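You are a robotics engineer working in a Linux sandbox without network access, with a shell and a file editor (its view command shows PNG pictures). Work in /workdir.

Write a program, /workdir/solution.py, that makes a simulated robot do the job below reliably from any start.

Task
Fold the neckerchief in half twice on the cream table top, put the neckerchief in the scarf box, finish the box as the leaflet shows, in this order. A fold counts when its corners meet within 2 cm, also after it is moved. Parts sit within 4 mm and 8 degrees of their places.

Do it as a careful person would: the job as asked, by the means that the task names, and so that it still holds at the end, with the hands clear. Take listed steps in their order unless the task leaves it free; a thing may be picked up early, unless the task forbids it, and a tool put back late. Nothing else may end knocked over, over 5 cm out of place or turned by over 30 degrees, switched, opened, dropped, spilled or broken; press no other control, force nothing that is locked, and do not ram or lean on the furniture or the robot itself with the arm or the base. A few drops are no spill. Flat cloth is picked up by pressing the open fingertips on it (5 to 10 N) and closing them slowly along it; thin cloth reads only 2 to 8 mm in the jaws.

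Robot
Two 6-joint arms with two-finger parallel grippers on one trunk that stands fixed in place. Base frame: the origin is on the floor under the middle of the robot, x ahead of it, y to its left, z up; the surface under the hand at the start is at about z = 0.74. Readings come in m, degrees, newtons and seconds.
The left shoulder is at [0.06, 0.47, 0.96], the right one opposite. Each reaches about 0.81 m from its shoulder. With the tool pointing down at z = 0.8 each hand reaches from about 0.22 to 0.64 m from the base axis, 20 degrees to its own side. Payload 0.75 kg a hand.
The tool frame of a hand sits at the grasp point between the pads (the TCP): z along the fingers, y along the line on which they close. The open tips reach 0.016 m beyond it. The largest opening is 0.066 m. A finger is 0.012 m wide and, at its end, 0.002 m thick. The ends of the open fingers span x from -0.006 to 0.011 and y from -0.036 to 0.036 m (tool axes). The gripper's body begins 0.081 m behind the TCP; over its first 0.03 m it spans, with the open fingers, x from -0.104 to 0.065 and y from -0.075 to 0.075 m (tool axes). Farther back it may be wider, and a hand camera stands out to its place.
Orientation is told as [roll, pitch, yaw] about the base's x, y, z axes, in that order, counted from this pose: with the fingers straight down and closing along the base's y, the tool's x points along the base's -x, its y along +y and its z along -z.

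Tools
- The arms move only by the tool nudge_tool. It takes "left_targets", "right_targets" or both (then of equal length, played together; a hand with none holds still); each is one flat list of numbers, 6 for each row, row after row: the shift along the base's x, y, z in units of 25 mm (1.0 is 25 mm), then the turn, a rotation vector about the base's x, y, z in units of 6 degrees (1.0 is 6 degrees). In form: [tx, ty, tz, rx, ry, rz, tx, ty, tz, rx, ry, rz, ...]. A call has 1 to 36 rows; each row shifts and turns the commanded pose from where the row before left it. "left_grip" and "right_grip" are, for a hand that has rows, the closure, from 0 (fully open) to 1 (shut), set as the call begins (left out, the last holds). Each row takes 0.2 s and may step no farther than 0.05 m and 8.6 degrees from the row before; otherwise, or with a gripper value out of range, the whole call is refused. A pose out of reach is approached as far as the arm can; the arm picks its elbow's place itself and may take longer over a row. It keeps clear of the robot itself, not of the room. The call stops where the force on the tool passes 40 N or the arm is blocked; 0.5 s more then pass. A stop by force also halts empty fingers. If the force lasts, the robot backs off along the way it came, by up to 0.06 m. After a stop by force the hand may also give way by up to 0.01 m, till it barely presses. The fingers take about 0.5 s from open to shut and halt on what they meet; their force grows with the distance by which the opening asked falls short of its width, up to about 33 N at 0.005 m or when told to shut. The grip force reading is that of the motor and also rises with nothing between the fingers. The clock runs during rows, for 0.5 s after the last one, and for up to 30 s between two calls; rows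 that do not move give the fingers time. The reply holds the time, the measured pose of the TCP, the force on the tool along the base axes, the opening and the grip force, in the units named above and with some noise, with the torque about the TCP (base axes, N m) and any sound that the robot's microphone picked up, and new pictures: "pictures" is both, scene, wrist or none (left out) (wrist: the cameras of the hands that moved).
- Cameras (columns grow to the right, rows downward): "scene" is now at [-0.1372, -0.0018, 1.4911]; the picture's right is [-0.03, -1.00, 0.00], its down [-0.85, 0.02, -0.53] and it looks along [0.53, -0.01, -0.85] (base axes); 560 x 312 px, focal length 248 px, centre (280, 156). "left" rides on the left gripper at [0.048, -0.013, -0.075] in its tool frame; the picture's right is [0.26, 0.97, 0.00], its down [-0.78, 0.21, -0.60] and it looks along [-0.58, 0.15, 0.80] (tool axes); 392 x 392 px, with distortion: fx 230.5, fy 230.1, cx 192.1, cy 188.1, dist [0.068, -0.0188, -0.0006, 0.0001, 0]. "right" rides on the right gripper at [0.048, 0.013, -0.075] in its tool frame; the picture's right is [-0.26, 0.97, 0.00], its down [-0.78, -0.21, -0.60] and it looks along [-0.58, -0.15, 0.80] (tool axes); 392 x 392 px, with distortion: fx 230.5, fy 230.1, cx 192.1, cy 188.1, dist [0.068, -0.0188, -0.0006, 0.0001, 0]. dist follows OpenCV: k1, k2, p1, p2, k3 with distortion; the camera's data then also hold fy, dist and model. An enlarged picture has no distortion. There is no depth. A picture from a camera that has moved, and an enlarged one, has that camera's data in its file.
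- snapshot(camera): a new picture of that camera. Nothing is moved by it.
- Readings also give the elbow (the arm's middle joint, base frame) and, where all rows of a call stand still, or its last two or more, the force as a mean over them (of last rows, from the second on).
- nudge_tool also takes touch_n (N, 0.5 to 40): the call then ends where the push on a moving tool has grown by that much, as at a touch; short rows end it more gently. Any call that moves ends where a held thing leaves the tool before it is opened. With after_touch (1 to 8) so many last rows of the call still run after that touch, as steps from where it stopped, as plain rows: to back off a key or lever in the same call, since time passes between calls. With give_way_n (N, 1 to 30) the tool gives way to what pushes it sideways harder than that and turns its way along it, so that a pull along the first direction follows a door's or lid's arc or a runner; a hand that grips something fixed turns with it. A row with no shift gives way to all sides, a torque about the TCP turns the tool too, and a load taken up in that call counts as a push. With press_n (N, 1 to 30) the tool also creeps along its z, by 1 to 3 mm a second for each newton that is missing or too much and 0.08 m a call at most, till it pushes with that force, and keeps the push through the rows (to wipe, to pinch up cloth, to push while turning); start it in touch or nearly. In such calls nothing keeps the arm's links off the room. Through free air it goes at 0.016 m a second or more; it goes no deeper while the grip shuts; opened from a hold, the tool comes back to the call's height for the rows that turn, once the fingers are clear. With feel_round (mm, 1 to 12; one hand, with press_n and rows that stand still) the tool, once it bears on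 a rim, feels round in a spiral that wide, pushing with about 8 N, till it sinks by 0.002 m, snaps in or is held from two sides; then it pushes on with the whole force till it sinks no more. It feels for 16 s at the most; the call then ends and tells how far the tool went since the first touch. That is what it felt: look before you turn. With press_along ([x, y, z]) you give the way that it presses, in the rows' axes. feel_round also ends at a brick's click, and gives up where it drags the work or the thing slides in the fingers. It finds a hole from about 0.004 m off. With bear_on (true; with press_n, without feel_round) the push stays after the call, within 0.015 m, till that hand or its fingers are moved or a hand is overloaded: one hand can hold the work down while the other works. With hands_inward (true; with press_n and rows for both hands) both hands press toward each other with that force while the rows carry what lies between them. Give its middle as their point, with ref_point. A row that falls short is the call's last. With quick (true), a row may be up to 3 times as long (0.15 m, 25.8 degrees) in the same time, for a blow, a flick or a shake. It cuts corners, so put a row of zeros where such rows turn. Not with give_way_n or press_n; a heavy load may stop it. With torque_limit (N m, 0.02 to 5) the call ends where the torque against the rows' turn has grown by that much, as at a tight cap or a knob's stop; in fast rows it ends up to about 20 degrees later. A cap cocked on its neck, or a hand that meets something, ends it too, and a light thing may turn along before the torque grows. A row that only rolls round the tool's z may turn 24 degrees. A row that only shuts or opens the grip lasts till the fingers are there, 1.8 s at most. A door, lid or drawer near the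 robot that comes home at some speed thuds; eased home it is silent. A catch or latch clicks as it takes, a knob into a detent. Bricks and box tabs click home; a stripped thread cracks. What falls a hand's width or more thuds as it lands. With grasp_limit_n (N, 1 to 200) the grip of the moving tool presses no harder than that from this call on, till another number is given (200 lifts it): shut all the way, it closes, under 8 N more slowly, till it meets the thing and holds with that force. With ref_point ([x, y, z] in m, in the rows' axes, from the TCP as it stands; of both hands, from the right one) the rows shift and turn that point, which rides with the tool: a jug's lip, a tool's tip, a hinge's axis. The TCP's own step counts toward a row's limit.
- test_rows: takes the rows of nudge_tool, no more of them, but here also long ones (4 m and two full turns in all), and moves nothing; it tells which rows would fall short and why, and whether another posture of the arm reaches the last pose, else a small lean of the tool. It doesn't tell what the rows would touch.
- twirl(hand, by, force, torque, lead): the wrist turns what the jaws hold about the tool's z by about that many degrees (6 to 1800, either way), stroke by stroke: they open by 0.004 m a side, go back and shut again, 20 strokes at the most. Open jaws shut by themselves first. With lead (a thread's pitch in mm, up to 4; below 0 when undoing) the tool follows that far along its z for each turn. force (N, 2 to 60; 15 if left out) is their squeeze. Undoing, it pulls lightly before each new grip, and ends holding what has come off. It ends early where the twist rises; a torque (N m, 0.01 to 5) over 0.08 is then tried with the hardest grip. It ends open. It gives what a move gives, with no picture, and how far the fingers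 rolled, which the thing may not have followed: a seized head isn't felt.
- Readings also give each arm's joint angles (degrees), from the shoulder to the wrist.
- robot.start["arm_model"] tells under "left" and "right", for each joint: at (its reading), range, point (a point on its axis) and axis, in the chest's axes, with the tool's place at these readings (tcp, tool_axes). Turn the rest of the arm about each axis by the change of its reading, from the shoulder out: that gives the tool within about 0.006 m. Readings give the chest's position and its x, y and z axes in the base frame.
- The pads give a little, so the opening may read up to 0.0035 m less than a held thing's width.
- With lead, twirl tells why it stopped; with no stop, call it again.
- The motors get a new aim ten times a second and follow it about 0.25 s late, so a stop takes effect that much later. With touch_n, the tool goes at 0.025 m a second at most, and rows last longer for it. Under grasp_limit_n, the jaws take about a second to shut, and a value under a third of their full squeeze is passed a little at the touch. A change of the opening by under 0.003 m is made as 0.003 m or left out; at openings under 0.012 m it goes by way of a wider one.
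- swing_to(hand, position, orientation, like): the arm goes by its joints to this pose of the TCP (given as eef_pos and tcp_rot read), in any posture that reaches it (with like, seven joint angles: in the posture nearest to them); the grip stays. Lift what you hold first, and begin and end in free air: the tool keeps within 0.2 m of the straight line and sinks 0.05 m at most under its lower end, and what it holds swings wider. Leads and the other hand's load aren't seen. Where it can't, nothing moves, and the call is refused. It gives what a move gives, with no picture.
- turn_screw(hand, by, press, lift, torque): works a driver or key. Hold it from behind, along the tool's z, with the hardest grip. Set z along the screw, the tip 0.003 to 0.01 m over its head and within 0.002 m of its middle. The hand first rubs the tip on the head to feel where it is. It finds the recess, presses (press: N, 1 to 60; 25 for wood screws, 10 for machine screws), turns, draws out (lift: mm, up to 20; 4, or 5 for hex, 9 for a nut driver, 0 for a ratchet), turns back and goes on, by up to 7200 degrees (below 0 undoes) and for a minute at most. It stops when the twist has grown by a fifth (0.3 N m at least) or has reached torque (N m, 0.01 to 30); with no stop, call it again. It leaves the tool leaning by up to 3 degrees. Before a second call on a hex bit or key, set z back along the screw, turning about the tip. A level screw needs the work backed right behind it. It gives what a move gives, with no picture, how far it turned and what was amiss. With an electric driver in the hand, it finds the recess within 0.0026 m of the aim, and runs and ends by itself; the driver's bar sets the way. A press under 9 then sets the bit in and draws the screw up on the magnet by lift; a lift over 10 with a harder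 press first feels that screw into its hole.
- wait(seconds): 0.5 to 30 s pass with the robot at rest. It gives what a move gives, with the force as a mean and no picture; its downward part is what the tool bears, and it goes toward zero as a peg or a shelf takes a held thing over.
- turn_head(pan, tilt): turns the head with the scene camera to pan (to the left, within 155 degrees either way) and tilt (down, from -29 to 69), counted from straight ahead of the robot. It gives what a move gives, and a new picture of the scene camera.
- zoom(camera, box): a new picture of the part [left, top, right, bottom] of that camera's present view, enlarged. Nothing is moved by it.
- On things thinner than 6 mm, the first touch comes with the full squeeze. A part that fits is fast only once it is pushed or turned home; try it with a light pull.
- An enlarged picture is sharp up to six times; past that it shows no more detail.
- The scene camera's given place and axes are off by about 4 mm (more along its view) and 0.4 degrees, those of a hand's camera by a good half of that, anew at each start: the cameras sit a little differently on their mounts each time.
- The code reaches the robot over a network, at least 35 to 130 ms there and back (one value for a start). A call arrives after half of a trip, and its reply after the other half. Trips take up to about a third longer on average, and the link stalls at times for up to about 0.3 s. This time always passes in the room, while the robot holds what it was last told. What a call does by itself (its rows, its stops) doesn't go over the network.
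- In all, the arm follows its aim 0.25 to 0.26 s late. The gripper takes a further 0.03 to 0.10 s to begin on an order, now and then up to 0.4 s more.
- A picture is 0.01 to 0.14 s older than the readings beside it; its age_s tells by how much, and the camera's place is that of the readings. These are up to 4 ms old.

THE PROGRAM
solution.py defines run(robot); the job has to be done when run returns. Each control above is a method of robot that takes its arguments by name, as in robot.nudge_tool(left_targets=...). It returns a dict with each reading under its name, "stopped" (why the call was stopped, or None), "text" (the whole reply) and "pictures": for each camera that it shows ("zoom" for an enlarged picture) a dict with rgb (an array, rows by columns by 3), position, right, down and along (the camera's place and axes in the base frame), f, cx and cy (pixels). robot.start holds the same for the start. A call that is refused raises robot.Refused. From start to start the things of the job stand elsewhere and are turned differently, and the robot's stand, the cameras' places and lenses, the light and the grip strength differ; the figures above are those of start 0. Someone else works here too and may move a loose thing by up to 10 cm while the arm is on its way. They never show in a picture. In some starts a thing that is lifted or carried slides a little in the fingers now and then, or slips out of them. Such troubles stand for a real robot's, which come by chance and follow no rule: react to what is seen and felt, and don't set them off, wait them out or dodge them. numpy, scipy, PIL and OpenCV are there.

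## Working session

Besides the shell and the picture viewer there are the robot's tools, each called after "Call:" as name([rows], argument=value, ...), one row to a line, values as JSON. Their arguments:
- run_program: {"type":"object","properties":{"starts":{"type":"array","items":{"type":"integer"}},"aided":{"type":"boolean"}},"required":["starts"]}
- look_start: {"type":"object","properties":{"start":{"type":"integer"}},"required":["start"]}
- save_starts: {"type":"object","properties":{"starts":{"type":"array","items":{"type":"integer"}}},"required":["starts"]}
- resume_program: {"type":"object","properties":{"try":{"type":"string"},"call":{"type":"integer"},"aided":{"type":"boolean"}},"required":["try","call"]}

Start 0 reads:
time_s: 0.0
left_eef_pos: [0.3329, 0.7075, 1.004]
left_tcp_rot: [-1.0, 1.2, 0.1]
left_ft_force: [0.7, -0.4, -1.1]
left_ft_torque: [0.0, -0.05, 0.01]
left_grip_width: 0.066
left_gripper_force: 0.0
left_joint angles: [-41.0, 2.4, 0.0, 97.9, -0.1, 81.3, -40.9]
left_elbow: [0.115, 0.5172, 1.2571]
right_eef_pos: [0.3078, -0.1741, 1.0792]
right_tcp_rot: [-0.9, 0.7, 0.3]
right_ft_force: [0.3, -0.2, -0.3]
right_ft_torque: [-0.01, 0.03, 0.0]
right_grip_width: 0.066
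right_gripper_force: 0.1
right_joint angles: [50.0, 6.1, 0.0, 78.7, 0.0, 96.3, 49.7]
right_elbow: [0.1179, -0.3998, 1.2521]
chest position: [0.0001, 0.0001, 0.9599]
chest axes: [[1.0, -0.0002, 0.0], [0.0002, 1.0, 0.0], [0.0, 0.0, 1.0]]
head pan, tilt: [-1.5, 57.8]
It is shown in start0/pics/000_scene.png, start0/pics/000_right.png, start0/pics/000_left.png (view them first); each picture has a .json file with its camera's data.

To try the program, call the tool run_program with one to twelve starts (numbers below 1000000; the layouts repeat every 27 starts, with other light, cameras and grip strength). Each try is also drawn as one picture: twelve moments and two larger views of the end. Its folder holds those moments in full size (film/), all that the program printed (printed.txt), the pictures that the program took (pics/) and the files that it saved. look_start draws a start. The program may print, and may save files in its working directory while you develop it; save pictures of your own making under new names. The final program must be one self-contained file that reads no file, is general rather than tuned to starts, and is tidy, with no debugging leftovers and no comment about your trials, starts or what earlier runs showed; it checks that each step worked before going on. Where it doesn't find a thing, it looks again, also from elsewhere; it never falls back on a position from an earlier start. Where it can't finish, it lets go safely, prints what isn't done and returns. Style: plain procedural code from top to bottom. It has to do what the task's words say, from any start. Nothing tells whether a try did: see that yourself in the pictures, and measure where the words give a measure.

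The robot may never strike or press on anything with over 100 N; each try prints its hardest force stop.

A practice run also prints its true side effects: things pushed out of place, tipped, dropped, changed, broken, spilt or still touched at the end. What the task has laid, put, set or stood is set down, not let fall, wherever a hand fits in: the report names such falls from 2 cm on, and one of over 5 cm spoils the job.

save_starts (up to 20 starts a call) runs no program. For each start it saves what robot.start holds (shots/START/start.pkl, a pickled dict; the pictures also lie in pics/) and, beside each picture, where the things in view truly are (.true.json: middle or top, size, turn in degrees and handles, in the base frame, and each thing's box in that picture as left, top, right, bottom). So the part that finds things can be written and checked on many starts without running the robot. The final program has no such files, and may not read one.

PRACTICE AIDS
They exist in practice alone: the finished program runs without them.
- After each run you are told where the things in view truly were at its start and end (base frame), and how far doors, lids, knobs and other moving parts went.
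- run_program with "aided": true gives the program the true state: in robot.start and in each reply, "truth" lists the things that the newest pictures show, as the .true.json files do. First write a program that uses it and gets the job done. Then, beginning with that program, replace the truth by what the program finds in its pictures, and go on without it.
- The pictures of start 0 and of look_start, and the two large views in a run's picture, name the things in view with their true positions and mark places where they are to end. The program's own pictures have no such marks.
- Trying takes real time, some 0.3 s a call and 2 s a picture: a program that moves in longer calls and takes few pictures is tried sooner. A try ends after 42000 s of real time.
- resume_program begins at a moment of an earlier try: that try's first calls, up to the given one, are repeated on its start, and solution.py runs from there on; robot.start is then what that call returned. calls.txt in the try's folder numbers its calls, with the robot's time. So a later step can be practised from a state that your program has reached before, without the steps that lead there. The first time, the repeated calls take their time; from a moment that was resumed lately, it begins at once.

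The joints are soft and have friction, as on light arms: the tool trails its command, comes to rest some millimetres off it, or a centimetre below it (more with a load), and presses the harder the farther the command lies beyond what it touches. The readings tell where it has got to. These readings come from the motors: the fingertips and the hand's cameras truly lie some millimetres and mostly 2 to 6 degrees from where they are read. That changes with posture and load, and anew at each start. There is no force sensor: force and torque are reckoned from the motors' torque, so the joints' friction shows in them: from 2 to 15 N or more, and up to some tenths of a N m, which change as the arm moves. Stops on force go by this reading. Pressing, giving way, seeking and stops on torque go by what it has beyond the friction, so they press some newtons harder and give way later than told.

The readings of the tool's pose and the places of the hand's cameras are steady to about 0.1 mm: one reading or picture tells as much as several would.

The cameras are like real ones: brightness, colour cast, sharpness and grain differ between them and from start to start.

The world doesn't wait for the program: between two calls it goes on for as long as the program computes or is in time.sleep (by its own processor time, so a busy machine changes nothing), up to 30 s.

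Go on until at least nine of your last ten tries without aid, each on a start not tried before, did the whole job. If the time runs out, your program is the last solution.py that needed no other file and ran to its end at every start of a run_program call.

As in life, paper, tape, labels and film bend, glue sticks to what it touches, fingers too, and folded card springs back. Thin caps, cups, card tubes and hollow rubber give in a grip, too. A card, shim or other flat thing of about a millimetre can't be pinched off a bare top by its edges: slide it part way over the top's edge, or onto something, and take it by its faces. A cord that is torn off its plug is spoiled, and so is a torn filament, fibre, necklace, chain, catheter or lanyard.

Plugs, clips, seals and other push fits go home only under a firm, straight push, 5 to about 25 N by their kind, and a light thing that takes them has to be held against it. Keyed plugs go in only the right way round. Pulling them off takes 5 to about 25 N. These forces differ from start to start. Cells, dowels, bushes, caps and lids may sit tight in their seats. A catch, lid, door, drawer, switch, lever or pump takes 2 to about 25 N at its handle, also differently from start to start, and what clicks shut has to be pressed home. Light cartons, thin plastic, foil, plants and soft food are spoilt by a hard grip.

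```bash
cd /workdir; ls -laR . | head -50; cat start0/pics/*.json; nproc; free -g; python3 -c "import cv2,scipy,numpy;print(cv2.__version__,scipy.__version__,numpy.__version__)"
```

```text
.:
total 16
drwxr-xr-x  4 agent agent 4096 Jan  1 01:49 .
drwxr-xr-x 22 root  root  4096 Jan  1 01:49 ..
drwxr-xr-x  2 agent agent 4096 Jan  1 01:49 pics
drwxr-xr-x  3 agent agent 4096 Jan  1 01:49 start0

./pics:
total 8
drwxr-xr-x 2 agent agent 4096 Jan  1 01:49 .
drwxr-xr-x 4 agent agent 4096 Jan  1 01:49 ..

./start0:
total 12
drwxr-xr-x 3 agent agent 4096 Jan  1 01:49 .
drwxr-xr-x 4 agent agent 4096 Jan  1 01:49 ..
drwxr-xr-x 2 agent agent 4096 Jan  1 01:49 pics

./start0/pics:
total 720
drwxr-xr-x 2 agent agent   4096 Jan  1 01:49 .
drwxr-xr-x 3 agent agent   4096 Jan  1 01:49 ..
-rw-r--r-- 1 agent agent    275 Jan  1  1970 000_left.json
-rw-r--r-- 1 agent agent 221843 Jan  1  1970 000_left.png
-rw-r--r-- 1 agent agent    278 Jan  1  1970 000_right.json
-rw-r--r-- 1 agent agent 205781 Jan  1  1970 000_right.png
-rw-r--r-- 1 agent agent    201 Jan  1  1970 000_scene.json
-rw-r--r-- 1 agent agent 278915 Jan  1  1970 000_scene.png
{"position": [0.288, 0.6955, 1.0807], "right": [-0.2586, 0.966, -0.0109], "down": [0.7882, 0.2175, 0.5757], "along": [0.5584, 0.1403, -0.8176], "f": 230.5, "cx": 192.1, "cy": 188.1, "fy": 230.1, "dist": [0.068, -0.0188, -0.0006, 0.0001, 0], "model": "radial", "age_s": 0.037}{"position": [0.2611, -0.1611, 1.1544], "right": [0.2514, 0.9678, -0.0175], "down": [0.7845, -0.193, 0.5893], "along": [0.5669, -0.1619, -0.8077], "f": 230.5, "cx": 192.1, "cy": 188.1, "fy": 230.1, "dist": [0.068, -0.0188, -0.0006, 0.0001, 0], "model": "radial", "age_s": 0.025}{"position": [-0.1372, -0.0018, 1.4911], "right": [-0.0255, -0.9997, 0.0], "down": [-0.8459, 0.0216, -0.5329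], "along": [0.5327, -0.0136, -0.8462], "f": 248.1, "cx": 280.0, "cy": 156.0, "age_s": 0.032}2
               total        used        free      shared  buff/cache   available
Mem:               3           0           3           0           0           3
Swap:              0           0           0
4.12.0 1.16.1 2.3.5
```

View /workdir/start0/pics/000_scene.png

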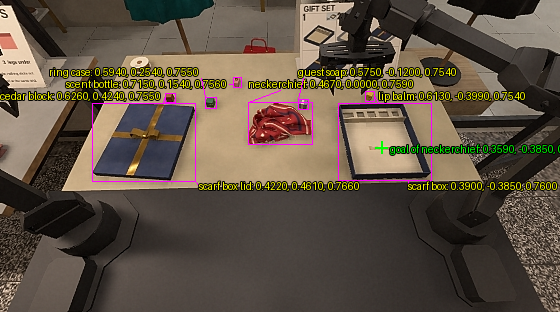

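View /workdir/start0/pics/000_right.png

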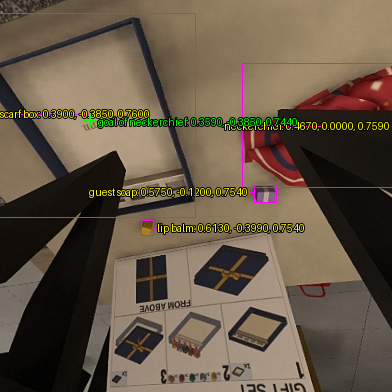

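View /workdir/start0/pics/000_left.png

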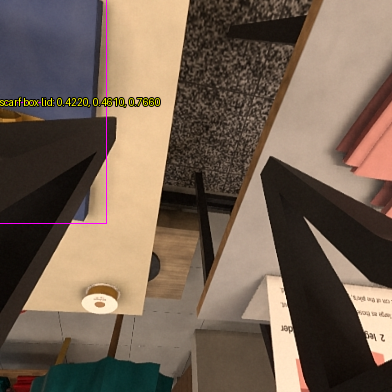

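Call:
save_starts(starts=[0,1,2,3,4,5,6,7,8,9,10,11,12,13,14,15,16,17,18,19])

```text
shots/0: start.pkl, pics/000_scene.true.json, pics/000_right.true.json, pics/000_left.true.json
shots/1: start.pkl, pics/000_scene.true.json, pics/000_right.true.json, pics/000_left.true.json
shots/2: start.pkl, pics/000_scene.true.json, pics/000_right.true.json, pics/000_left.true.json
shots/3: start.pkl, pics/000_scene.true.json, pics/000_right.true.json, pics/000_left.true.json
shots/4: start.pkl, pics/000_scene.true.json, pics/000_right.true.json, pics/000_left.true.json
shots/5: start.pkl, pics/000_scene.true.json, pics/000_right.true.json, pics/000_left.true.json
shots/6: start.pkl, pics/000_scene.true.json, pics/000_right.true.json, pics/000_left.true.json
shots/7: start.pkl, pics/000_scene.true.json, pics/000_right.true.json, pics/000_left.true.json
shots/8: start.pkl, pics/000_scene.true.json, pics/000_right.true.json, pics/000_left.true.json
shots/9: start.pkl, pics/000_scene.true.json, pics/000_right.true.json, pics/000_left.true.json
shots/10: start.pkl, pics/000_scene.true.json, pics/000_right.true.json, pics/000_left.true.json
shots/11: start.pkl, pics/000_scene.true.json, pics/000_right.true.json, pics/000_left.true.json
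shots/12: start.pkl, pics/000_scene.true.json, pics/000_right.true.json, pics/000_left.true.json
shots/13: start.pkl, pics/000_scene.true.json, pics/000_right.true.json, pics/000_left.true.json
shots/14: start.pkl, pics/000_scene.true.json, pics/000_right.true.json, pics/000_left.true.json
shots/15: start.pkl, pics/000_scene.true.json, pics/000_right.true.json, pics/000_left.true.json
shots/16: start.pkl, pics/000_scene.true.json, pics/000_right.true.json, pics/000_left.true.json
shots/17: start.pkl, pics/000_scene.true.json, pics/000_right.true.json, pics/000_left.true.json
shots/18: start.pkl, pics/000_scene.true.json, pics/000_right.true.json, pics/000_left.true.json
shots/19: start.pkl, pics/000_scene.true.json, pics/000_right.true.json, pics/000_left.true.json
```

Call:
look_start(start=1)

```text
time_s: 0.0
left_eef_pos: [0.2838, 0.0558, 1.0738]
left_tcp_rot: [1.2, 0.7, -0.3]
left_ft_force: [0.5, -1.1, 0.9]
left_ft_torque: [0.0, -0.03, 0.02]
left_grip_width: 0.066
left_gripper_force: 0.0
left_joint angles: [61.6, 25.7, 0.0, 51.1, 0.1, 104.6, 61.3]
left_elbow: [0.147, 0.3079, 1.2048]
right_eef_pos: [0.2872, -0.7533, 1.0569]
right_tcp_rot: [1.2, 1.0, -0.2]
right_ft_force: [1.1, 0.0, 0.1]
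right_ft_torque: [-0.01, -0.06, 0.01]
right_grip_width: 0.066
right_gripper_force: 0.2
right_joint angles: [-51.2, 1.8, 0.0, 88.5, -0.1, 91.3, -51.0]
right_elbow: [0.103, -0.5241, 1.2581]
chest position: [0.0002, 0.0002, 0.9601]
chest axes: [[1.0, -0.0002, 0.0], [0.0002, 1.0, 0.0], [0.0, 0.0, 1.0]]
head pan, tilt: [0.0, 52.9]
pictures: runs/002_start1/pics/000_scene.png, runs/002_start1/pics/000_right.png, runs/002_start1/pics/000_left.png
```

```bash
cd /workdir; ls . runs shots/0 shots/0/pics; cat shots/0/pics/000_scene.true.json; echo; python3 -c "
import pickle
d=pickle.load(open('shots/0/start.pkl','rb'))
for k,v in d.items():
    if k=='pictures':
        for c,p in v.items(): print(c,{a:(b if a!='rgb' else b.shape) for a,b in p.items()})
    else: print(k,':',v)
"
```

```text
.:
pics
runs
shots
start0

runs:
002_start1

shots/0:
pics
start.pkl

shots/0/pics:
000_left.json
000_left.png
000_left.true.json
000_right.json
000_right.png
000_right.true.json
000_scene.json
000_scene.png
000_scene.true.json
{"time_s": 0.0, "things": [{"name": "neckerchief", "centre": [0.467, 0.0, 0.759], "corners": [[0.568, -0.068, 0.753], [0.525, 0.06, 0.778], [0.391, 0.089, 0.741], [0.423, -0.14, 0.753]], "top_z": 0.805, "own_corners": [[0.483, 0.082, 0.741], [0.401, -0.006, 0.741], [0.448, -0.144, 0.741], [0.556, -0.004, 0.741]], "lies_open": 0.22, "box": [248, 102, 312, 144]}, {"name": "scarf box", "top": [0.359, -0.385, 0.744], "size": [0.244, 0.243], "yaw": -90.0}, {"name": "scarf box lid", "centre": [0.422, 0.461, 0.766], "size": [0.258, 0.318, 0.052], "yaw": -96.0, "tilt": 0, "foot_top_z": [0.74, 0.792], "box": [92, 103, 195, 181]}, {"name": "scent bottle", "centre": [0.715, 0.154, 0.756], "size": [0.039, 0.021, 0.033], "yaw": -11.0, "tilt": 0, "foot_top_z": [0.74, 0.773], "box":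 [233, 77, 241, 87]}, {"name": "cedar block", "centre": [0.626, 0.424, 0.755], "size": [0.027, 0.027, 0.031], "yaw": 90.0, "tilt": 0, "foot_top_z": [0.74, 0.771], "box": [165, 93, 175, 102]}, {"name": "ring case", "centre": [0.594, 0.254, 0.755], "size": [0.03, 0.03, 0.03], "yaw": 81.0, "tilt": 0, "foot_top_z": [0.74, 0.77], "box": [205, 97, 216, 108]}, {"name": "guest soap", "centre": [0.575, -0.12, 0.754], "size": [0.036, 0.026, 0.028], "yaw": 78.0, "tilt": 0, "foot_top_z": [0.74, 0.768], "box": [298, 99, 308, 109]}, {"name": "lip balm", "centre": [0.613, -0.399, 0.754], "size": [0.023, 0.023, 0.029], "yaw": -33.0, "tilt": 0, "foot_top_z": [0.74, 0.769], "box": [365, 91, 374, 101]}, {"name": "scarf box", "centre": [0.39, -0.385, 0.76], "size": [0.25, 0.31, 0.04], "yaw": -90.0, "tilt": 0, "foot_top_z": [0.74, 0.78], "box": [338, 103, 431, 180]}]}
stopped : None
text : time_s: 0.0
left_eef_pos: [0.3329, 0.7075, 1.004]
left_tcp_rot: [-1.0, 1.2, 0.1]
left_ft_force: [0.7, -0.4, -1.1]
left_ft_torque: [0.0, -0.05, 0.01]
left_grip_width: 0.066
left_gripper_force: 0.0
left_joint angles: [-41.0, 2.4, 0.0, 97.9, -0.1, 81.3, -40.9]
left_elbow: [0.115, 0.5172, 1.2571]
right_eef_pos: [0.3078, -0.1741, 1.0792]
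right_tcp_rot: [-0.9, 0.7, 0.3]
right_ft_force: [0.3, -0.2, -0.3]
right_ft_torque: [-0.01, 0.03, 0.0]
right_grip_width: 0.066
right_gripper_force: 0.1
right_joint angles: [50.0, 6.1, 0.0, 78.7, 0.0, 96.3, 49.7]
right_elbow: [0.1179, -0.3998, 1.2521]
chest position: [0.0001, 0.0001, 0.9599]
chest axes: [[1.0, -0.0002, 0.0], [0.0002, 1.0, 0.0], [0.0, 0.0, 1.0]]
head pan, tilt: [-1.5, 57.8]
time_s : 0.0
left_eef_pos : [0.3329, 0.7075, 1.004]
left_tcp_rot : [-1.0, 1.2, 0.1]
left_ft_force : [0.7, -0.4, -1.1]
left_ft_torque : [0.0, -0.05, 0.01]
left_grip_width : 0.066
left_gripper_force : 0.0
left_joint angles : [-41.0, 2.4, 0.0, 97.9, -0.1, 81.3, -40.9]
left_elbow : [0.115, 0.5172, 1.2571]
right_eef_pos : [0.3078, -0.1741, 1.0792]
right_tcp_rot : [-0.9, 0.7, 0.3]
right_ft_force : [0.3, -0.2, -0.3]
right_ft_torque : [-0.01, 0.03, 0.0]
right_grip_width : 0.066
right_gripper_force : 0.1
right_joint angles : [50.0, 6.1, 0.0, 78.7, 0.0, 96.3, 49.7]
right_elbow : [0.1179, -0.3998, 1.2521]
chest position : [0.0001, 0.0001, 0.9599]
chest axes : [[1.0, -0.0002, 0.0], [0.0002, 1.0, 0.0], [0.0, 0.0, 1.0]]
head pan, tilt : [-1.5, 57.8]
scene {'position': array([-0.1372, -0.0018,  1.4911]), 'right': array([-0.0255, -0.9997,  0.    ]), 'down': array([-0.8459,  0.0216, -0.5329]), 'along': array([ 0.5327, -0.0136, -0.8462]), 'f': 248.1, 'cx': 280.0, 'cy': 156.0, 'age_s': 0.032, 'rgb': (312, 560, 3)}
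right {'position': array([ 0.2611, -0.1611,  1.1544]), 'right': array([ 0.2514,  0.9678, -0.0175]), 'down': array([ 0.7845, -0.193 ,  0.5893]), 'along': array([ 0.5669, -0.1619, -0.8077]), 'f': 230.5, 'cx': 192.1, 'cy': 188.1, 'fy': 230.1, 'dist': array([ 0.068 , -0.0188, -0.0006,  0.0001,  0.    ]), 'model': 'radial', 'age_s': 0.025, 'rgb': (392, 392, 3)}
left {'position': array([0.288 , 0.6955, 1.0807]), 'right': array([-0.2586,  0.966 , -0.0109]), 'down': array([0.7882, 0.2175, 0.5757]), 'along': array([ 0.5584,  0.1403, -0.8176]), 'f': 230.5, 'cx': 192.1, 'cy': 188.1, 'fy': 230.1, 'dist': array([ 0.068 , -0.0188, -0.0006,  0.0001,  0.    ]), 'model': 'radial', 'age_s': 0.037, 'rgb': (392, 392, 3)}
arm_model : {'left': {'at': [-41.01, 2.41, 0.0, 97.9, -0.06, 81.32, -40.88], 'range': [[-175.0, 175.0], [-104.0, 70.0], [0.0, 0.0], [2.0, 178.0], [-175.0, 175.0], [-105.0, 126.0], [-175.0, 175.0]], 'point': [[0.06, 0.47, -0.0481], [0.06, 0.47, 0.0], [0.06, 0.47, 0.0], [0.1144, 0.5173, 0.2972], [0.2629, 0.6465, 0.2614], [0.3371, 0.711, 0.2435], [0.3348, 0.7091, 0.1388]], 'axis': [[0.0, 0.0, -1.0], [-0.6562, 0.7546, 0.0], [0.0, 0.0, 0.0], [-0.6562, 0.7546, 0.0], [-0.7424, -0.6456, 0.179], [-0.6561, 0.7547, 0.001], [0.0222, 0.0179, 0.9996]], 'slides': [False, False, False, False, False, False, False], 'tcp': [0.3328, 0.7074, 0.0439], 'tool_axes': [[-0.9998, -0.0028, 0.0214], [-0.0032, 0.9998, -0.0179], [-0.0214, -0.0179, -0.9996]]}, 'right': {'at': [50.04, 6.12, 0.0, 78.7, 0.04, 96.35, 49.71], 'range': [[-175.0, 175.0], [-104.0, 70.0], [0.0, 0.0], [2.0, 178.0], [-175.0, 175.0], [-105.0, 126.0], [-175.0, 175.0]], 'point': [[0.06, -0.47, -0.048], [0.06, -0.47, 0.0], [0.06, -0.47, 0.0], [0.1186, -0.4001, 0.2919], [0.2465, -0.2474, 0.31], [0.3105, -0.1711, 0.319], [0.3091, -0.1727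, 0.2143]], 'axis': [[0.0, 0.0, 1.0], [-0.7664, 0.6423, 0.0], [0.0, 0.0, 0.0], [-0.7664, 0.6423, 0.0], [0.6397, 0.7633, 0.0903], [-0.7665, 0.6423, 0.0007], [-0.0136, -0.0152, -0.9998]], 'slides': [False, False, False, False, False, False, False], 'tcp': [0.3078, -0.1741, 0.1193], 'tool_axes': [[-0.9999, -0.0049, 0.0129], [-0.0051, 0.9999, -0.0151], [-0.0128, -0.0152, -0.9998]]}}
```

Call:
save_starts(starts=[20,21,22,23,24,25,26,27,28,29,30,31,32,33,34,35,36,37,38,39])

```text
shots/20: start.pkl, pics/000_scene.true.json, pics/000_right.true.json, pics/000_left.true.json
shots/21: start.pkl, pics/000_scene.true.json, pics/000_right.true.json, pics/000_left.true.json
shots/22: start.pkl, pics/000_scene.true.json, pics/000_right.true.json, pics/000_left.true.json
shots/23: start.pkl, pics/000_scene.true.json, pics/000_right.true.json, pics/000_left.true.json
shots/24: start.pkl, pics/000_scene.true.json, pics/000_right.true.json, pics/000_left.true.json
shots/25: start.pkl, pics/000_scene.true.json, pics/000_right.true.json, pics/000_left.true.json
shots/26: start.pkl, pics/000_scene.true.json, pics/000_right.true.json, pics/000_left.true.json
shots/27: start.pkl, pics/000_scene.true.json, pics/000_right.true.json, pics/000_left.true.json
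shots/28: start.pkl, pics/000_scene.true.json, pics/000_right.true.json, pics/000_left.true.json
shots/29: start.pkl, pics/000_scene.true.json, pics/000_right.true.json, pics/000_left.true.json
shots/30: start.pkl, pics/000_scene.true.json, pics/000_right.true.json, pics/000_left.true.json
shots/31: start.pkl, pics/000_scene.true.json, pics/000_right.true.json, pics/000_left.true.json
shots/32: start.pkl, pics/000_scene.true.json, pics/000_right.true.json, pics/000_left.true.json
shots/33: start.pkl, pics/000_scene.true.json, pics/000_right.true.json, pics/000_left.true.json
shots/34: start.pkl, pics/000_scene.true.json, pics/000_right.true.json, pics/000_left.true.json
shots/35: start.pkl, pics/000_scene.true.json, pics/000_right.true.json, pics/000_left.true.json
shots/36: start.pkl, pics/000_scene.true.json, pics/000_right.true.json, pics/000_left.true.json
shots/37: start.pkl, pics/000_scene.true.json, pics/000_right.true.json, pics/000_left.true.json
shots/38: start.pkl, pics/000_scene.true.json, pics/000_right.true.json, pics/000_left.true.json
shots/39: start.pkl, pics/000_scene.true.json, pics/000_right.true.json, pics/000_left.true.json
```

View /workdir/runs/002_start1/pics/000_scene.png

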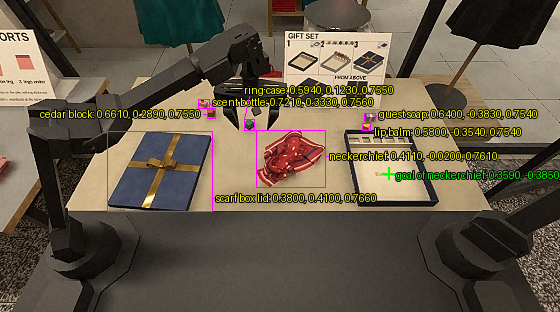

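```bash
cd /workdir; mkdir -p tmp; cat > tmp/mont.py <<'E'
import pickle,cv2,numpy as np,json
ims=[]
for s in range(28):
    d=pickle.load(open(f'shots/{s}/start.pkl','rb'))
    im=d['pictures']['scene']['rgb'][:230,30:530,::-1].copy()
    cv2.putText(im,str(s),(5,220),0,0.7,(0,255,255),2)
    ims.append(im)
for k in range(0,28,12):
    g=ims[k:k+12]
    while len(g)%3: g.append(g[0]*0)
    cv2.imwrite(f'tmp/m{k}.png',np.vstack([np.hstack(g[i:i+3]) for i in range(0,len(g),3)]))
for s in range(40):
    t=json.load(open(f'shots/{s}/pics/000_scene.true.json'))['things']
    print(s)
    for o in t:
        if o['name']=='neckerchief': print('   ',o['name'],o['centre'],o['top_z'],o['lies_open'],o['own_corners'])
        else: print('   ',o['name'],o.get('centre',o.get('top')),o['size'],o['yaw'])
E
python3 tmp/mont.py | head -150
```

```text
0
    neckerchief [0.467, 0.0, 0.759] 0.805 0.22 [[0.483, 0.082, 0.741], [0.401, -0.006, 0.741], [0.448, -0.144, 0.741], [0.556, -0.004, 0.741]]
    scarf box [0.359, -0.385, 0.744] [0.244, 0.243] -90.0
    scarf box lid [0.422, 0.461, 0.766] [0.258, 0.318, 0.052] -96.0
    scent bottle [0.715, 0.154, 0.756] [0.039, 0.021, 0.033] -11.0
    cedar block [0.626, 0.424, 0.755] [0.027, 0.027, 0.031] 90.0
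    ring case [0.594, 0.254, 0.755] [0.03, 0.03, 0.03] 81.0
    guest soap [0.575, -0.12, 0.754] [0.036, 0.026, 0.028] 78.0
    lip balm [0.613, -0.399, 0.754] [0.023, 0.023, 0.029] -33.0
    scarf box [0.39, -0.385, 0.76] [0.25, 0.31, 0.04] -90.0
1
    neckerchief [0.411, -0.02, 0.761] 0.812 0.25 [[0.378, 0.086, 0.741], [0.364, -0.036, 0.741], [0.48, -0.151, 0.741], [0.441, 0.03, 0.741]]
    cream table top [0.56, 0.0, 0.74] [1.39, 0.73] -90.0
    scarf box [0.359, -0.385, 0.744] [0.244, 0.243] -90.0
    scarf box lid [0.38, 0.41, 0.766] [0.258, 0.318, 0.052] -95.0
    scent bottle [0.721, 0.333, 0.756] [0.039, 0.021, 0.033] -116.0
    cedar block [0.661, 0.289, 0.755] [0.027, 0.027, 0.031] 177.0
    ring case [0.594, 0.123, 0.755] [0.03, 0.03, 0.03] 52.0
    guest soap [0.64, -0.383, 0.754] [0.036, 0.026, 0.028] 91.0
    lip balm [0.58, -0.354, 0.754] [0.023, 0.023, 0.029] -31.0
2
    neckerchief [0.406, 0.063, 0.76] 0.802 0.23 [[0.422, 0.143, 0.741], [0.341, 0.051, 0.741], [0.328, -0.071, 0.741], [0.514, 0.111, 0.742]]
    cream table top [0.56, 0.1, 0.74] [1.39, 0.73] -90.0
    scarf box [0.36, -0.285, 0.744] [0.244, 0.243] -90.0
    scarf box lid [0.41, 0.489, 0.766] [0.258, 0.318, 0.052] -90.0
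    scent bottle [0.627, 0.624, 0.756] [0.039, 0.021, 0.033] 124.0
    cedar block [0.454, 0.237, 0.755] [0.027, 0.027, 0.031] 76.0
    ring case [0.271, 0.223, 0.755] [0.03, 0.03, 0.03] 82.0
    guest soap [0.608, -0.227, 0.754] [0.036, 0.026, 0.028] -61.0
    lip balm [0.628, 0.02, 0.754] [0.023, 0.023, 0.029] 34.0
    scarf box [0.39, -0.285, 0.76] [0.25, 0.31, 0.04] -90.0
3
    neckerchief [0.424, -0.053, 0.758] 0.803 0.24 [[0.427, 0.051, 0.741], [0.36, -0.06, 0.741], [0.418, -0.197, 0.741], [0.545, -0.014, 0.743]]
    cream table top [0.56, 0.0, 0.74] [1.39, 0.73] -90.0
    scarf box [0.359, -0.385, 0.744] [0.244, 0.243] -90.0
    scarf box lid [0.39, 0.458, 0.766] [0.258, 0.318, 0.052] -3.0
    scent bottle [0.447, 0.209, 0.756] [0.039, 0.021, 0.033] -179.0
    cedar block [0.602, 0.135, 0.755] [0.027, 0.027, 0.031] 47.0
    ring case [0.545, 0.248, 0.755] [0.03, 0.03, 0.03] -84.0
    guest soap [0.658, -0.32, 0.754] [0.036, 0.026, 0.028] 150.0
    lip balm [0.594, -0.331, 0.754] [0.023, 0.023, 0.029] -82.0
    scarf box [0.39, -0.385, 0.76] [0.25, 0.31, 0.04] -90.0
4
    neckerchief [0.447, 0.159, 0.759] 0.806 0.27 [[0.431, 0.244, 0.741], [0.391, 0.153, 0.741], [0.406, -0.017, 0.741], [0.509, 0.177, 0.741]]
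    cream table top [0.56, 0.1, 0.74] [1.39, 0.73] -90.0
    scarf box [0.36, -0.285, 0.744] [0.244, 0.243] -90.0
    scarf box lid [0.432, 0.501, 0.766] [0.258, 0.318, 0.052] -84.0
    scent bottle [0.682, 0.542, 0.756] [0.039, 0.021, 0.033] -42.0
    cedar block [0.743, 0.293, 0.755] [0.027, 0.027, 0.031] 9.0
    ring case [0.47, 0.294, 0.755] [0.03, 0.03, 0.03] 60.0
    guest soap [0.376, -0.054, 0.754] [0.036, 0.026, 0.028] -178.0
    lip balm [0.645, -0.189, 0.754] [0.023, 0.023, 0.029] 58.0
    scarf box [0.39, -0.285, 0.76] [0.25, 0.31, 0.04] -90.0
5
    neckerchief [0.438, -0.102, 0.76] 0.802 0.26 [[0.411, -0.018, 0.741], [0.373, -0.146, 0.741], [0.442, -0.26, 0.741], [0.513, -0.087, 0.741]]
    cream table top [0.56, -0.05, 0.74] [1.39, 0.73] -90.0
    scarf box [0.359, -0.435, 0.744] [0.244, 0.243] -90.0
    scarf box lid [0.39, 0.309, 0.766] [0.258, 0.318, 0.052] -169.0
    scent bottle [0.645, 0.379, 0.756] [0.039, 0.021, 0.033] -21.0
    cedar block [0.585, 0.284, 0.755] [0.027, 0.027, 0.031] -15.0
    ring case [0.597, 0.055, 0.755] [0.03, 0.03, 0.03] 47.0
    guest soap [0.585, -0.314, 0.754] [0.036, 0.026, 0.028] -162.0
    lip balm [0.631, -0.141, 0.754] [0.023, 0.023, 0.029] -35.0
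    scarf box [0.39, -0.435, 0.76] [0.25, 0.31, 0.04] -90.0
6
    neckerchief [0.38, -0.123, 0.76] 0.809 0.22 [[0.414, -0.033, 0.741], [0.317, -0.112, 0.741], [0.322, -0.271, 0.741], [0.467, -0.089, 0.741]]
    cream table top [0.56, -0.1, 0.74] [1.39, 0.73] -90.0
    scarf box [0.359, -0.485, 0.744] [0.244, 0.243] -90.0
    scarf box lid [0.367, 0.352, 0.766] [0.258, 0.318, 0.052] -171.0
    scent bottle [0.558, 0.107, 0.756] [0.039, 0.021, 0.033] -157.0
    cedar block [0.614, -0.121, 0.755] [0.027, 0.027, 0.031] -166.0
    ring case [0.555, 0.393, 0.755] [0.03, 0.03, 0.03] 146.0
    guest soap [0.604, -0.235, 0.754] [0.036, 0.026, 0.028] 100.0
    lip balm [0.582, -0.404, 0.754] [0.023, 0.023, 0.029] 137.0
    scarf box [0.39, -0.485, 0.76] [0.25, 0.31, 0.04] -90.0
    leaflet [0.778, -0.477, 0.873] [0.42, 0.193, 0.265] -95.0
7
    neckerchief [0.444, -0.026, 0.758] 0.803 0.26 [[0.457, 0.071, 0.741], [0.377, -0.013, 0.741], [0.404, -0.171, 0.741], [0.536, -0.028, 0.741]]
    cream table top [0.56, 0.0, 0.74] [1.39, 0.73] -90.0
    scarf box [0.359, -0.385, 0.744] [0.244, 0.243] -90.0
    scarf box lid [0.383, 0.35, 0.766] [0.258, 0.318, 0.052] -87.0
    scent bottle [0.638, 0.102, 0.756] [0.039, 0.021, 0.033] -154.0
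    cedar block [0.718, 0.218, 0.755] [0.027, 0.027, 0.031] -161.0
    ring case [0.487, 0.581, 0.755] [0.03, 0.03, 0.03] 26.0
    guest soap [0.547, -0.199, 0.754] [0.036, 0.026, 0.028] -62.0
    lip balm [0.581, -0.369, 0.754] [0.023, 0.023, 0.029] -113.0
    scarf box [0.39, -0.385, 0.76] [0.25, 0.31, 0.04] -90.0
8
    neckerchief [0.487, -0.034, 0.759] 0.807 0.23 [[0.471, 0.055, 0.741], [0.434, -0.062, 0.741], [0.464, -0.208, 0.741], [0.537, 0.018, 0.741]]
    scarf box [0.359, -0.385, 0.744] [0.244, 0.243] -90.0
    scarf box lid [0.419, 0.438, 0.766] [0.258, 0.318, 0.052] -28.0
    scent bottle [0.529, 0.194, 0.756] [0.039, 0.021, 0.033] -71.0
    cedar block [0.693, 0.355, 0.755] [0.027, 0.027, 0.031] -64.0
    ring case [0.338, 0.018, 0.755] [0.03, 0.03, 0.03] 37.0
    guest soap [0.572, -0.153, 0.754] [0.036, 0.026, 0.028] 88.0
    lip balm [0.665, -0.444, 0.754] [0.023, 0.023, 0.029] -176.0
    folded shorts [0.339, 1.111, 0.78] [0.317, 0.278, 0.016] -90.0
    folded shorts [0.34, 1.118, 0.764] [0.317, 0.278, 0.016] -89.0
    folded shorts [0.347, 1.118, 0.748] [0.317, 0.278, 0.016] -91.0
9
    neckerchief [0.41, -0.052, 0.761] 0.812 0.21 [[0.377, 0.064, 0.744], [0.362, -0.053, 0.741], [0.407, -0.228, 0.741], [0.482, 0.009, 0.741]]
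    cream table top [0.56, 0.0, 0.74] [1.39, 0.73] -90.0
    scarf box [0.359, -0.385, 0.744] [0.244, 0.243] -90.0
    scarf box lid [0.426, 0.376, 0.766] [0.258, 0.318, 0.052] -91.0
    scent bottle [0.396, 0.182, 0.756] [0.039, 0.021, 0.033] -121.0
    cedar block [0.531, 0.143, 0.755] [0.027, 0.027, 0.031] 158.0
    ring case [0.719, 0.305, 0.755] [0.03, 0.03, 0.03] -101.0
    guest soap [0.624, -0.306, 0.754] [0.036, 0.026, 0.028] -35.0
    lip balm [0.663, -0.075, 0.754] [0.023, 0.023, 0.029] 88.0
    scarf box [0.39, -0.385, 0.76] [0.25, 0.31, 0.04] -90.0
10
    neckerchief [0.465, -0.005, 0.759] 0.818 0.2 [[0.455, 0.096, 0.743], [0.433, -0.023, 0.741], [0.43, -0.161, 0.741], [0.523, 0.036, 0.741]]
    cream table top [0.56, 0.0, 0.74] [1.39, 0.73] -90.0
    scarf box [0.359, -0.385, 0.744] [0.244, 0.243] -90.0
    scarf box lid [0.391, 0.389, 0.766] [0.258, 0.318, 0.052] -164.0
    scent bottle [0.715, 0.411, 0.756] [0.039, 0.021, 0.033] -50.0
    cedar block [0.685, 0.248, 0.755] [0.027, 0.027, 0.031] -23.0
    ring case [0.621, 0.147, 0.755] [0.03, 0.03, 0.03] -89.0
    guest soap [0.379, -0.186, 0.754] [0.036, 0.026, 0.028] 82.0
    lip balm [0.536, -0.215, 0.754] [0.023, 0.023, 0.029] -15.0
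    scarf box [0.39, -0.385, 0.76] [0.25, 0.31, 0.04] -90.0
11
    neckerchief [0.412, 0.025, 0.759] 0.809 0.26 [[0.374, 0.126, 0.741], [0.35, 0.002, 0.741], [0.414, -0.166, 0.741], [0.485, 0.098, 0.741]]
    cream table top [0.56, 0.05, 0.74] [1.39, 0.73] -90.0
    scarf box [0.359, -0.335, 0.744] [0.244, 0.243] -90.0
    scarf box lid [0.396, 0.453, 0.766] [0.258, 0.318, 0.052] -86.0
    scent bottle [0.715, 0.382, 0.756] [0.039, 0.021, 0.033] 58.0
    cedar block [0.429, 0.279, 0.755] [0.027, 0.027, 0.031] -78.0
    ring case [0.605, 0.258, 0.755] [0.03, 0.03, 0.03] 100.0
    guest soap [0.628, -0.355, 0.754] [0.036, 0.026, 0.028] 44.0
    lip balm [0.583, -0.208, 0.754] [0.023, 0.023, 0.029] 65.0
    scarf box [0.39, -0.335, 0.76] [0.25, 0.31, 0.04] -90.0
    leaflet [0.786, -0.164, 0.873] [0.42, 0.193, 0.265] -92.0
12
    neckerchief [0.494, -0.068, 0.762] 0.814 0.23 [[0.47, 0.03, 0.742], [0.432, -0.086, 0.741], [0.422, -0.221, 0.741], [0.537, -0.039, 0.741]]
    cream table top [0.61, -0.05, 0.74] [1.39, 0.73] -90.0
    scarf box [0.409, -0.435, 0.744] [0.244, 0.243] -90.0
    scarf box lid [0.461, 0.411, 0.766] [0.258, 0.318, 0.052] -162.0
    scent bottle [0.549, 0.053, 0.756] [0.039, 0.021, 0.033] -162.0
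    cedar block [0.516, 0.11, 0.755] [0.027, 0.027, 0.031] -18.0
    ring case [0.425, 0.102, 0.755] [0.03, 0.03, 0.03] -90.0
    guest soap [0.678, -0.178, 0.754] [0.036, 0.026, 0.028] 171.0
    lip balm [0.64, -0.537, 0.754] [0.023, 0.023, 0.029] -77.0
    scarf box [0.44, -0.435, 0.76] [0.25, 0.31, 0.04] -90.0
    leaflet [0.819, -0.439, 0.873] [0.42, 0.193, 0.265] -83.0
13
    neckerchief [0.429, -0.045, 0.761] 0.812 0.25 [[0.396, 0.051, 0.743], [0.371, -0.072, 0.741], [0.393, -0.217, 0.741], [0.496, 0.019, 0.741]]
    cream table top [0.56, 0.0, 0.74] [1.39, 0.73] -90.0
    scarf box [0.359, -0.385, 0.744] [0.244, 0.243] -90.0
    scarf box lid [0.471, 0.403, 0.766] [0.258, 0.318, 0.052] -98.0
```

View /workdir/tmp/m0.png

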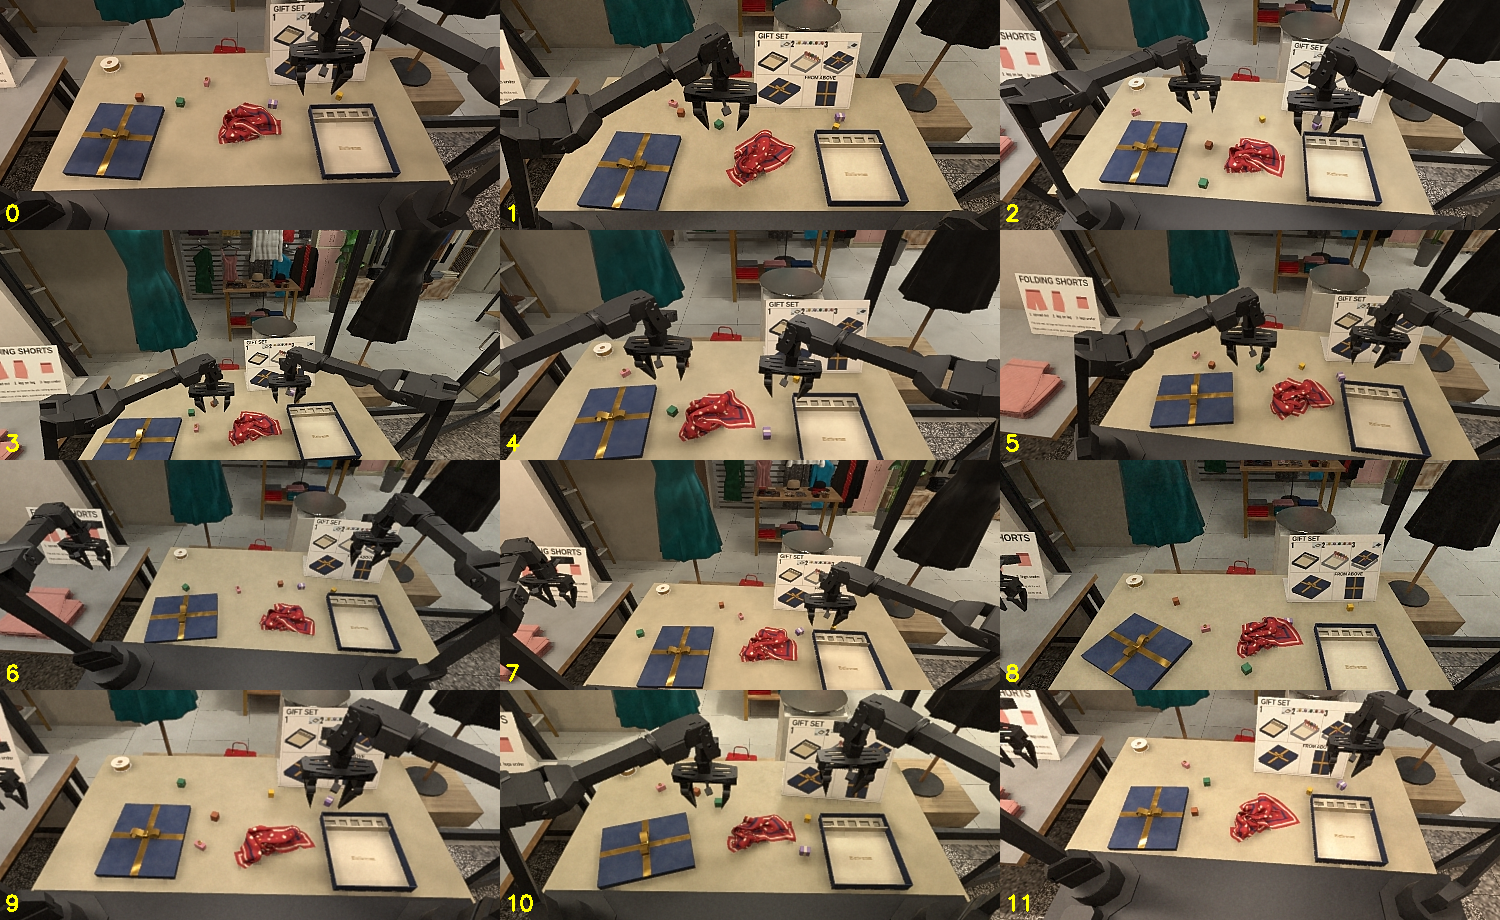

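View /workdir/tmp/m12.png

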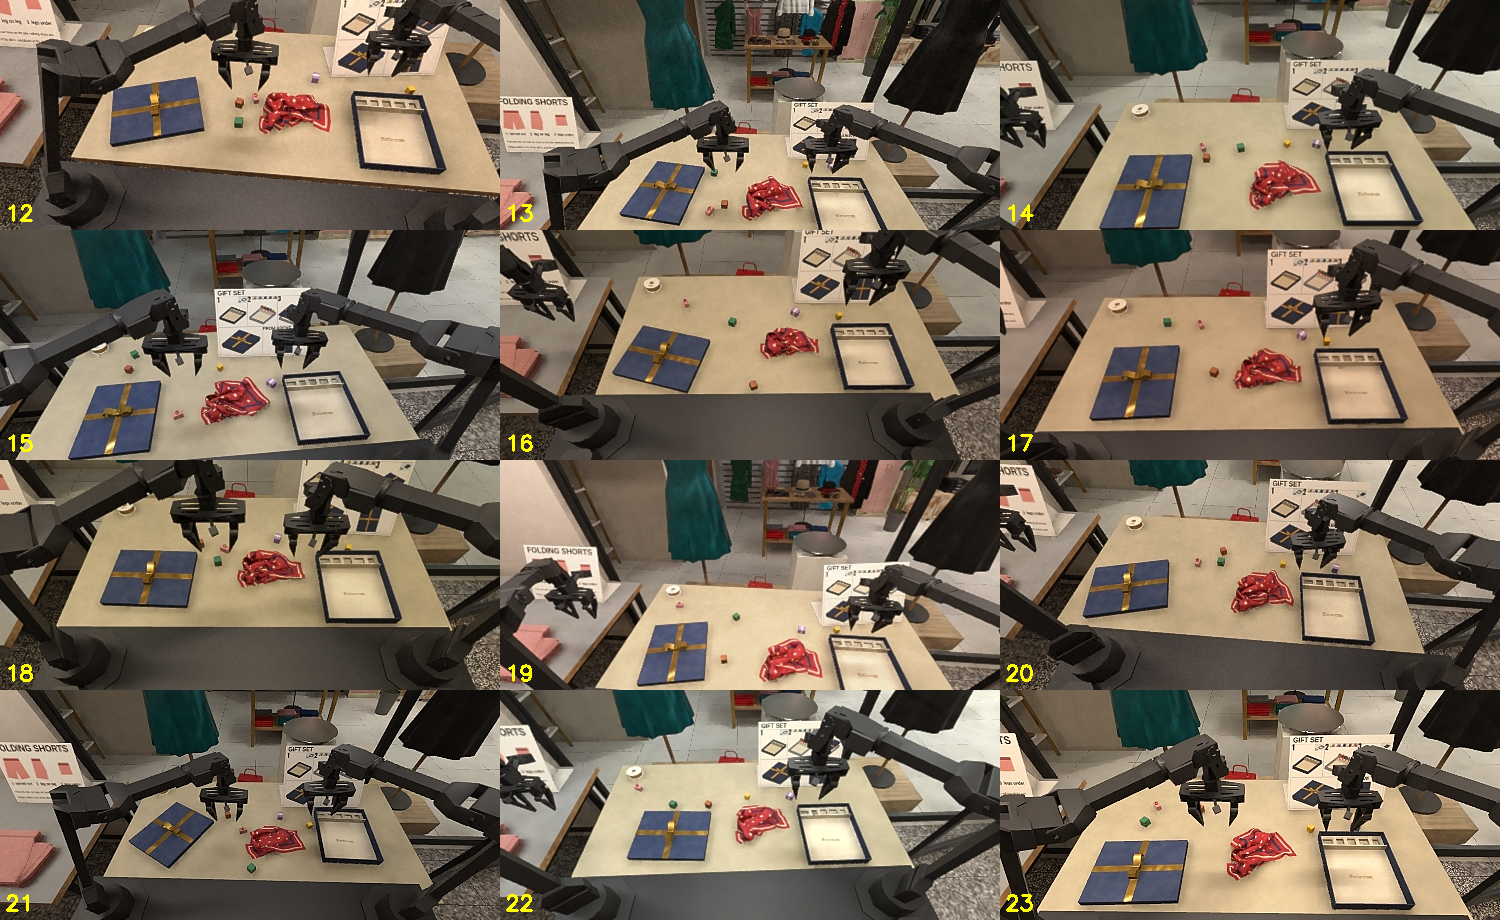

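```bash
cd /workdir; cat > solution.py <<'E'
import numpy as np
def run(robot):
    print(dir(robot))
    r=robot.start
    # park arms
    for hand,s in (('left',1),('right',-1)):
        r=robot.swing_to(hand=hand,position=[0.25,s*0.75,1.05],orientation=[0,0,0])
        print(r['text'])
    r=robot.turn_head(pan=-15,tilt=35)
    print(r['text'])
    p=r['pictures']['scene']
    def px(p,X):
        d=np.array(X)-p['position']; z=d@p['along']
        return np.array([p['cx']+p['f']*(d@p['right'])/z,p['cy']+p['f']*(d@p['down'])/z])
    T={t['name']:t for t in r['truth']} if isinstance(r.get('truth'),list) else None
    print(r.get('truth'))
    def z(X,w):
        c=px(p,X); 
        q=robot.zoom(camera='scene',box=[int(c[0]-w),int(c[1]-w*.557),int(c[0]+w),int(c[1]+w*.557)])
        print(q['text'],{k:(v if k!='rgb' else v.shape) for k,v in q['pictures']['zoom'].items()})
    z(T['leaflet']['centre'],80)
    z(np.array(T['leaflet']['centre'])+[0,0,0.05],47)
    r=robot.turn_head(pan=0,tilt=55)
    p=r['pictures']['scene']
    T={t['name']:t for t in r['truth']}
    z(T['neckerchief']['centre'],60)
    z(T['scarf box']['centre'],80)
    z(np.array(T['scarf box']['centre'])+[.12,0,0],47)
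    z(T['scarf box lid']['centre'],80)
    for n in ['scent bottle','cedar block','ring case','guest soap','lip balm']:
        z(T[n]['centre'],20)
E
```

```text
(no output)
```

Call:
run_program(starts=[1], aided=true)

```text
start 1: the program crashed; ended at 5 s after 3 calls; force stops 0; side effects: none; picture: runs/004_start1/film.png
truly, at the start (base frame, m): neckerchief middle [0.411, -0.02, 0.761], its own corners [[0.378, 0.086, 0.741], [0.364, -0.036, 0.741], [0.48, -0.151, 0.741], [0.441, 0.03, 0.741]], 25% lying open; cream table top top [0.56, 0.0, 0.74], turned -90.0 degrees; scarf box top [0.359, -0.385, 0.744], turned -90.0 degrees; scarf box lid middle [0.38, 0.41, 0.766], turned -95.0 degrees; scent bottle middle [0.721, 0.333, 0.756], turned -116.0 degrees; cedar block middle [0.661, 0.289, 0.755], turned 177.0 degrees; ring case middle [0.594, 0.123, 0.755], turned 52.0 degrees; guest soap middle [0.64, -0.383, 0.754], turned 91.0 degrees; lip balm middle [0.58, -0.354, 0.754], turned -31.0 degrees
truly, at the end (base frame, m): neckerchief middle [0.411, -0.02, 0.761], its own corners [[0.378, 0.086, 0.741], [0.364, -0.036, 0.741], [0.48, -0.151, 0.741], [0.441, 0.03, 0.741]], 25% lying open; cream table top top [0.56, 0.0, 0.74], turned -90.0 degrees; scarf box top [0.359, -0.385, 0.744], turned -90.0 degrees; scarf box lid middle [0.38, 0.41, 0.766], turned -95.0 degrees; scent bottle middle [0.721, 0.333, 0.756], turned -116.0 degrees; cedar block middle [0.661, 0.289, 0.755], turned 177.0 degrees; ring case middle [0.594, 0.123, 0.755], turned 52.0 degrees; guest soap middle [0.64, -0.383, 0.754], turned 91.0 degrees; lip balm middle [0.58, -0.354, 0.754], turned -31.0 degrees
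0, 0.0, 0.0], [0.0, 1.0, 0.0], [0.0, 0.0, 1.0]]
head pan, tilt: [0.0, 52.9]
time_s: 5.4
left_eef_pos: [0.2512, 0.7498, 1.0423]
left_tcp_rot: [-0.9, 0.8, -0.1]
left_ft_force: [2.7, 3.3, 1.2]
left_ft_torque: [0.07, -0.06, 0.07]
left_grip_width: 0.066
left_gripper_force: 0.0
left_joint angles: [-55.5, -3.0, 0.0, 96.9, -0.2, 87.3, -55.6]
left_elbow: [0.085, 0.506, 1.263]
right_eef_pos: [0.2511, -0.7501, 1.0421]
right_tcp_rot: [1.0, 0.8, -0.2]
right_ft_force: [5.8, -7.0, 2.6]
right_ft_torque: [0.12, 0.02, -0.11]
right_grip_width: 0.066
right_gripper_force: 0.1
right_joint angles: [-55.7, -2.9, 0.0, 96.9, -0.1, 87.3, -55.5]
right_elbow: [0.0849, -0.507, 1.2629]
chest position: [0.0002, 0.0002, 0.9601]
chest axes: [[1.0, 0.0, 0.0], [0.0, 1.0, 0.0], [0.0, 0.0, 1.0]]
head pan, tilt: [-14.9, 35.1]
[{'name': 'neckerchief', 'centre': [0.411, -0.02, 0.761], 'corners': [[0.544, -0.09, 0.76], [0.378, 0.086, 0.741], [0.307, 0.031, 0.741], [0.473, -0.178, 0.751]], 'top_z': 0.812, 'own_corners': [[0.378, 0.086, 0.741], [0.364, -0.036, 0.741], [0.48, -0.151, 0.741], [0.441, 0.03, 0.741]], 'lies_open': 0.25}, {'name': 'cream table top', 'top': [0.56, 0.0, 0.74], 'size': [1.39, 0.73], 'yaw': -90.0}, {'name': 'scarf box', 'top': [0.359, -0.385, 0.744], 'size': [0.244, 0.243], 'yaw': -90.0}, {'name': 'scarf box lid', 'centre': [0.38, 0.41, 0.766], 'size': [0.258, 0.318, 0.052], 'yaw': -95.0, 'tilt': 0, 'foot_top_z': [0.74, 0.792]}, {'name': 'scent bottle', 'centre': [0.721, 0.333, 0.756], 'size': [0.039, 0.021, 0.033], 'yaw': -116.0, 'tilt': 0, 'foot_top_z': [0.74, 0.773]}, {'name': 'cedar block', 'centre': [0.661, 0.289, 0.755], 'size': [0.027, 0.027, 0.031], 'yaw': 177.0, 'tilt': 0, 'foot_top_z': [0.74, 0.771]}, {'name': 'ring case', 'centre': [0.594, 0.123, 0.755], 'size': [0.03, 0.03, 0.03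], 'yaw': 52.0, 'tilt': 0, 'foot_top_z': [0.74, 0.77]}, {'name': 'guest soap', 'centre': [0.64, -0.383, 0.754], 'size': [0.036, 0.026, 0.028], 'yaw': 91.0, 'tilt': 0, 'foot_top_z': [0.74, 0.768]}, {'name': 'lip balm', 'centre': [0.58, -0.354, 0.754], 'size': [0.023, 0.023, 0.029], 'yaw': -31.0, 'tilt': 0, 'foot_top_z': [0.74, 0.769]}]
Traceback (most recent call last):
  File "solution.py", line 21, in run
    z(T['leaflet']['centre'],80)
      ~^^^^^^^^^^^
KeyError: 'leaflet'
```

```bash
cd /workdir; sed -i "s/z(T\['leaflet'\]\['centre'\],80)/z([0.8,-0.3,0.87],70)/; s/z(np.array(T\['leaflet'\]\['centre'\])+\[0,0,0.05\],47)/z([0.82,-0.3,0.93],30)/" solution.py; cat runs/004_start1/calls.txt; ls runs/004_start1 runs/004_start1/*; head -3 runs/004_start1/printed.txt
```

```text
1 3.1 s swing_to
2 4.1 s swing_to
3 5.4 s turn_head
runs/004_start1/calls.txt
runs/004_start1/film.png
runs/004_start1/printed.txt
runs/004_start1/solution.py

runs/004_start1:
calls.txt
film
film.png
pics
printed.txt
solution.py

runs/004_start1/film:
00_0s.png
01_0s.png
02_0s.png
03_5s.png
04_5s.png
05_5s.png
06_5s.png
07_5s.png
08_5s.png
09_5s.png
10_5s.png
11_5s.png

runs/004_start1/pics:
000_left.json
000_left.png
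000_right.json
000_right.png
000_scene.json
000_scene.png
003_scene.json
003_scene.png
['Refused', '__class__', '__copy__', '__deepcopy__', '__delattr__', '__dict__', '__dir__', '__doc__', '__eq__', '__firstlineno__', '__format__', '__ge__', '__getattr__', '__getattribute__', '__getstate__', '__gt__', '__hash__', '__init__', '__init_subclass__', '__le__', '__lt__', '__module__', '__ne__', '__new__', '__reduce__', '__reduce_ex__', '__repr__', '__setattr__', '__sizeof__', '__static_attributes__', '__str__', '__subclasshook__', '__weakref__', '_answer', '_n', 'start']
time_s: 3.1
left_eef_pos: [0.2518, 0.7502, 1.0427]
```

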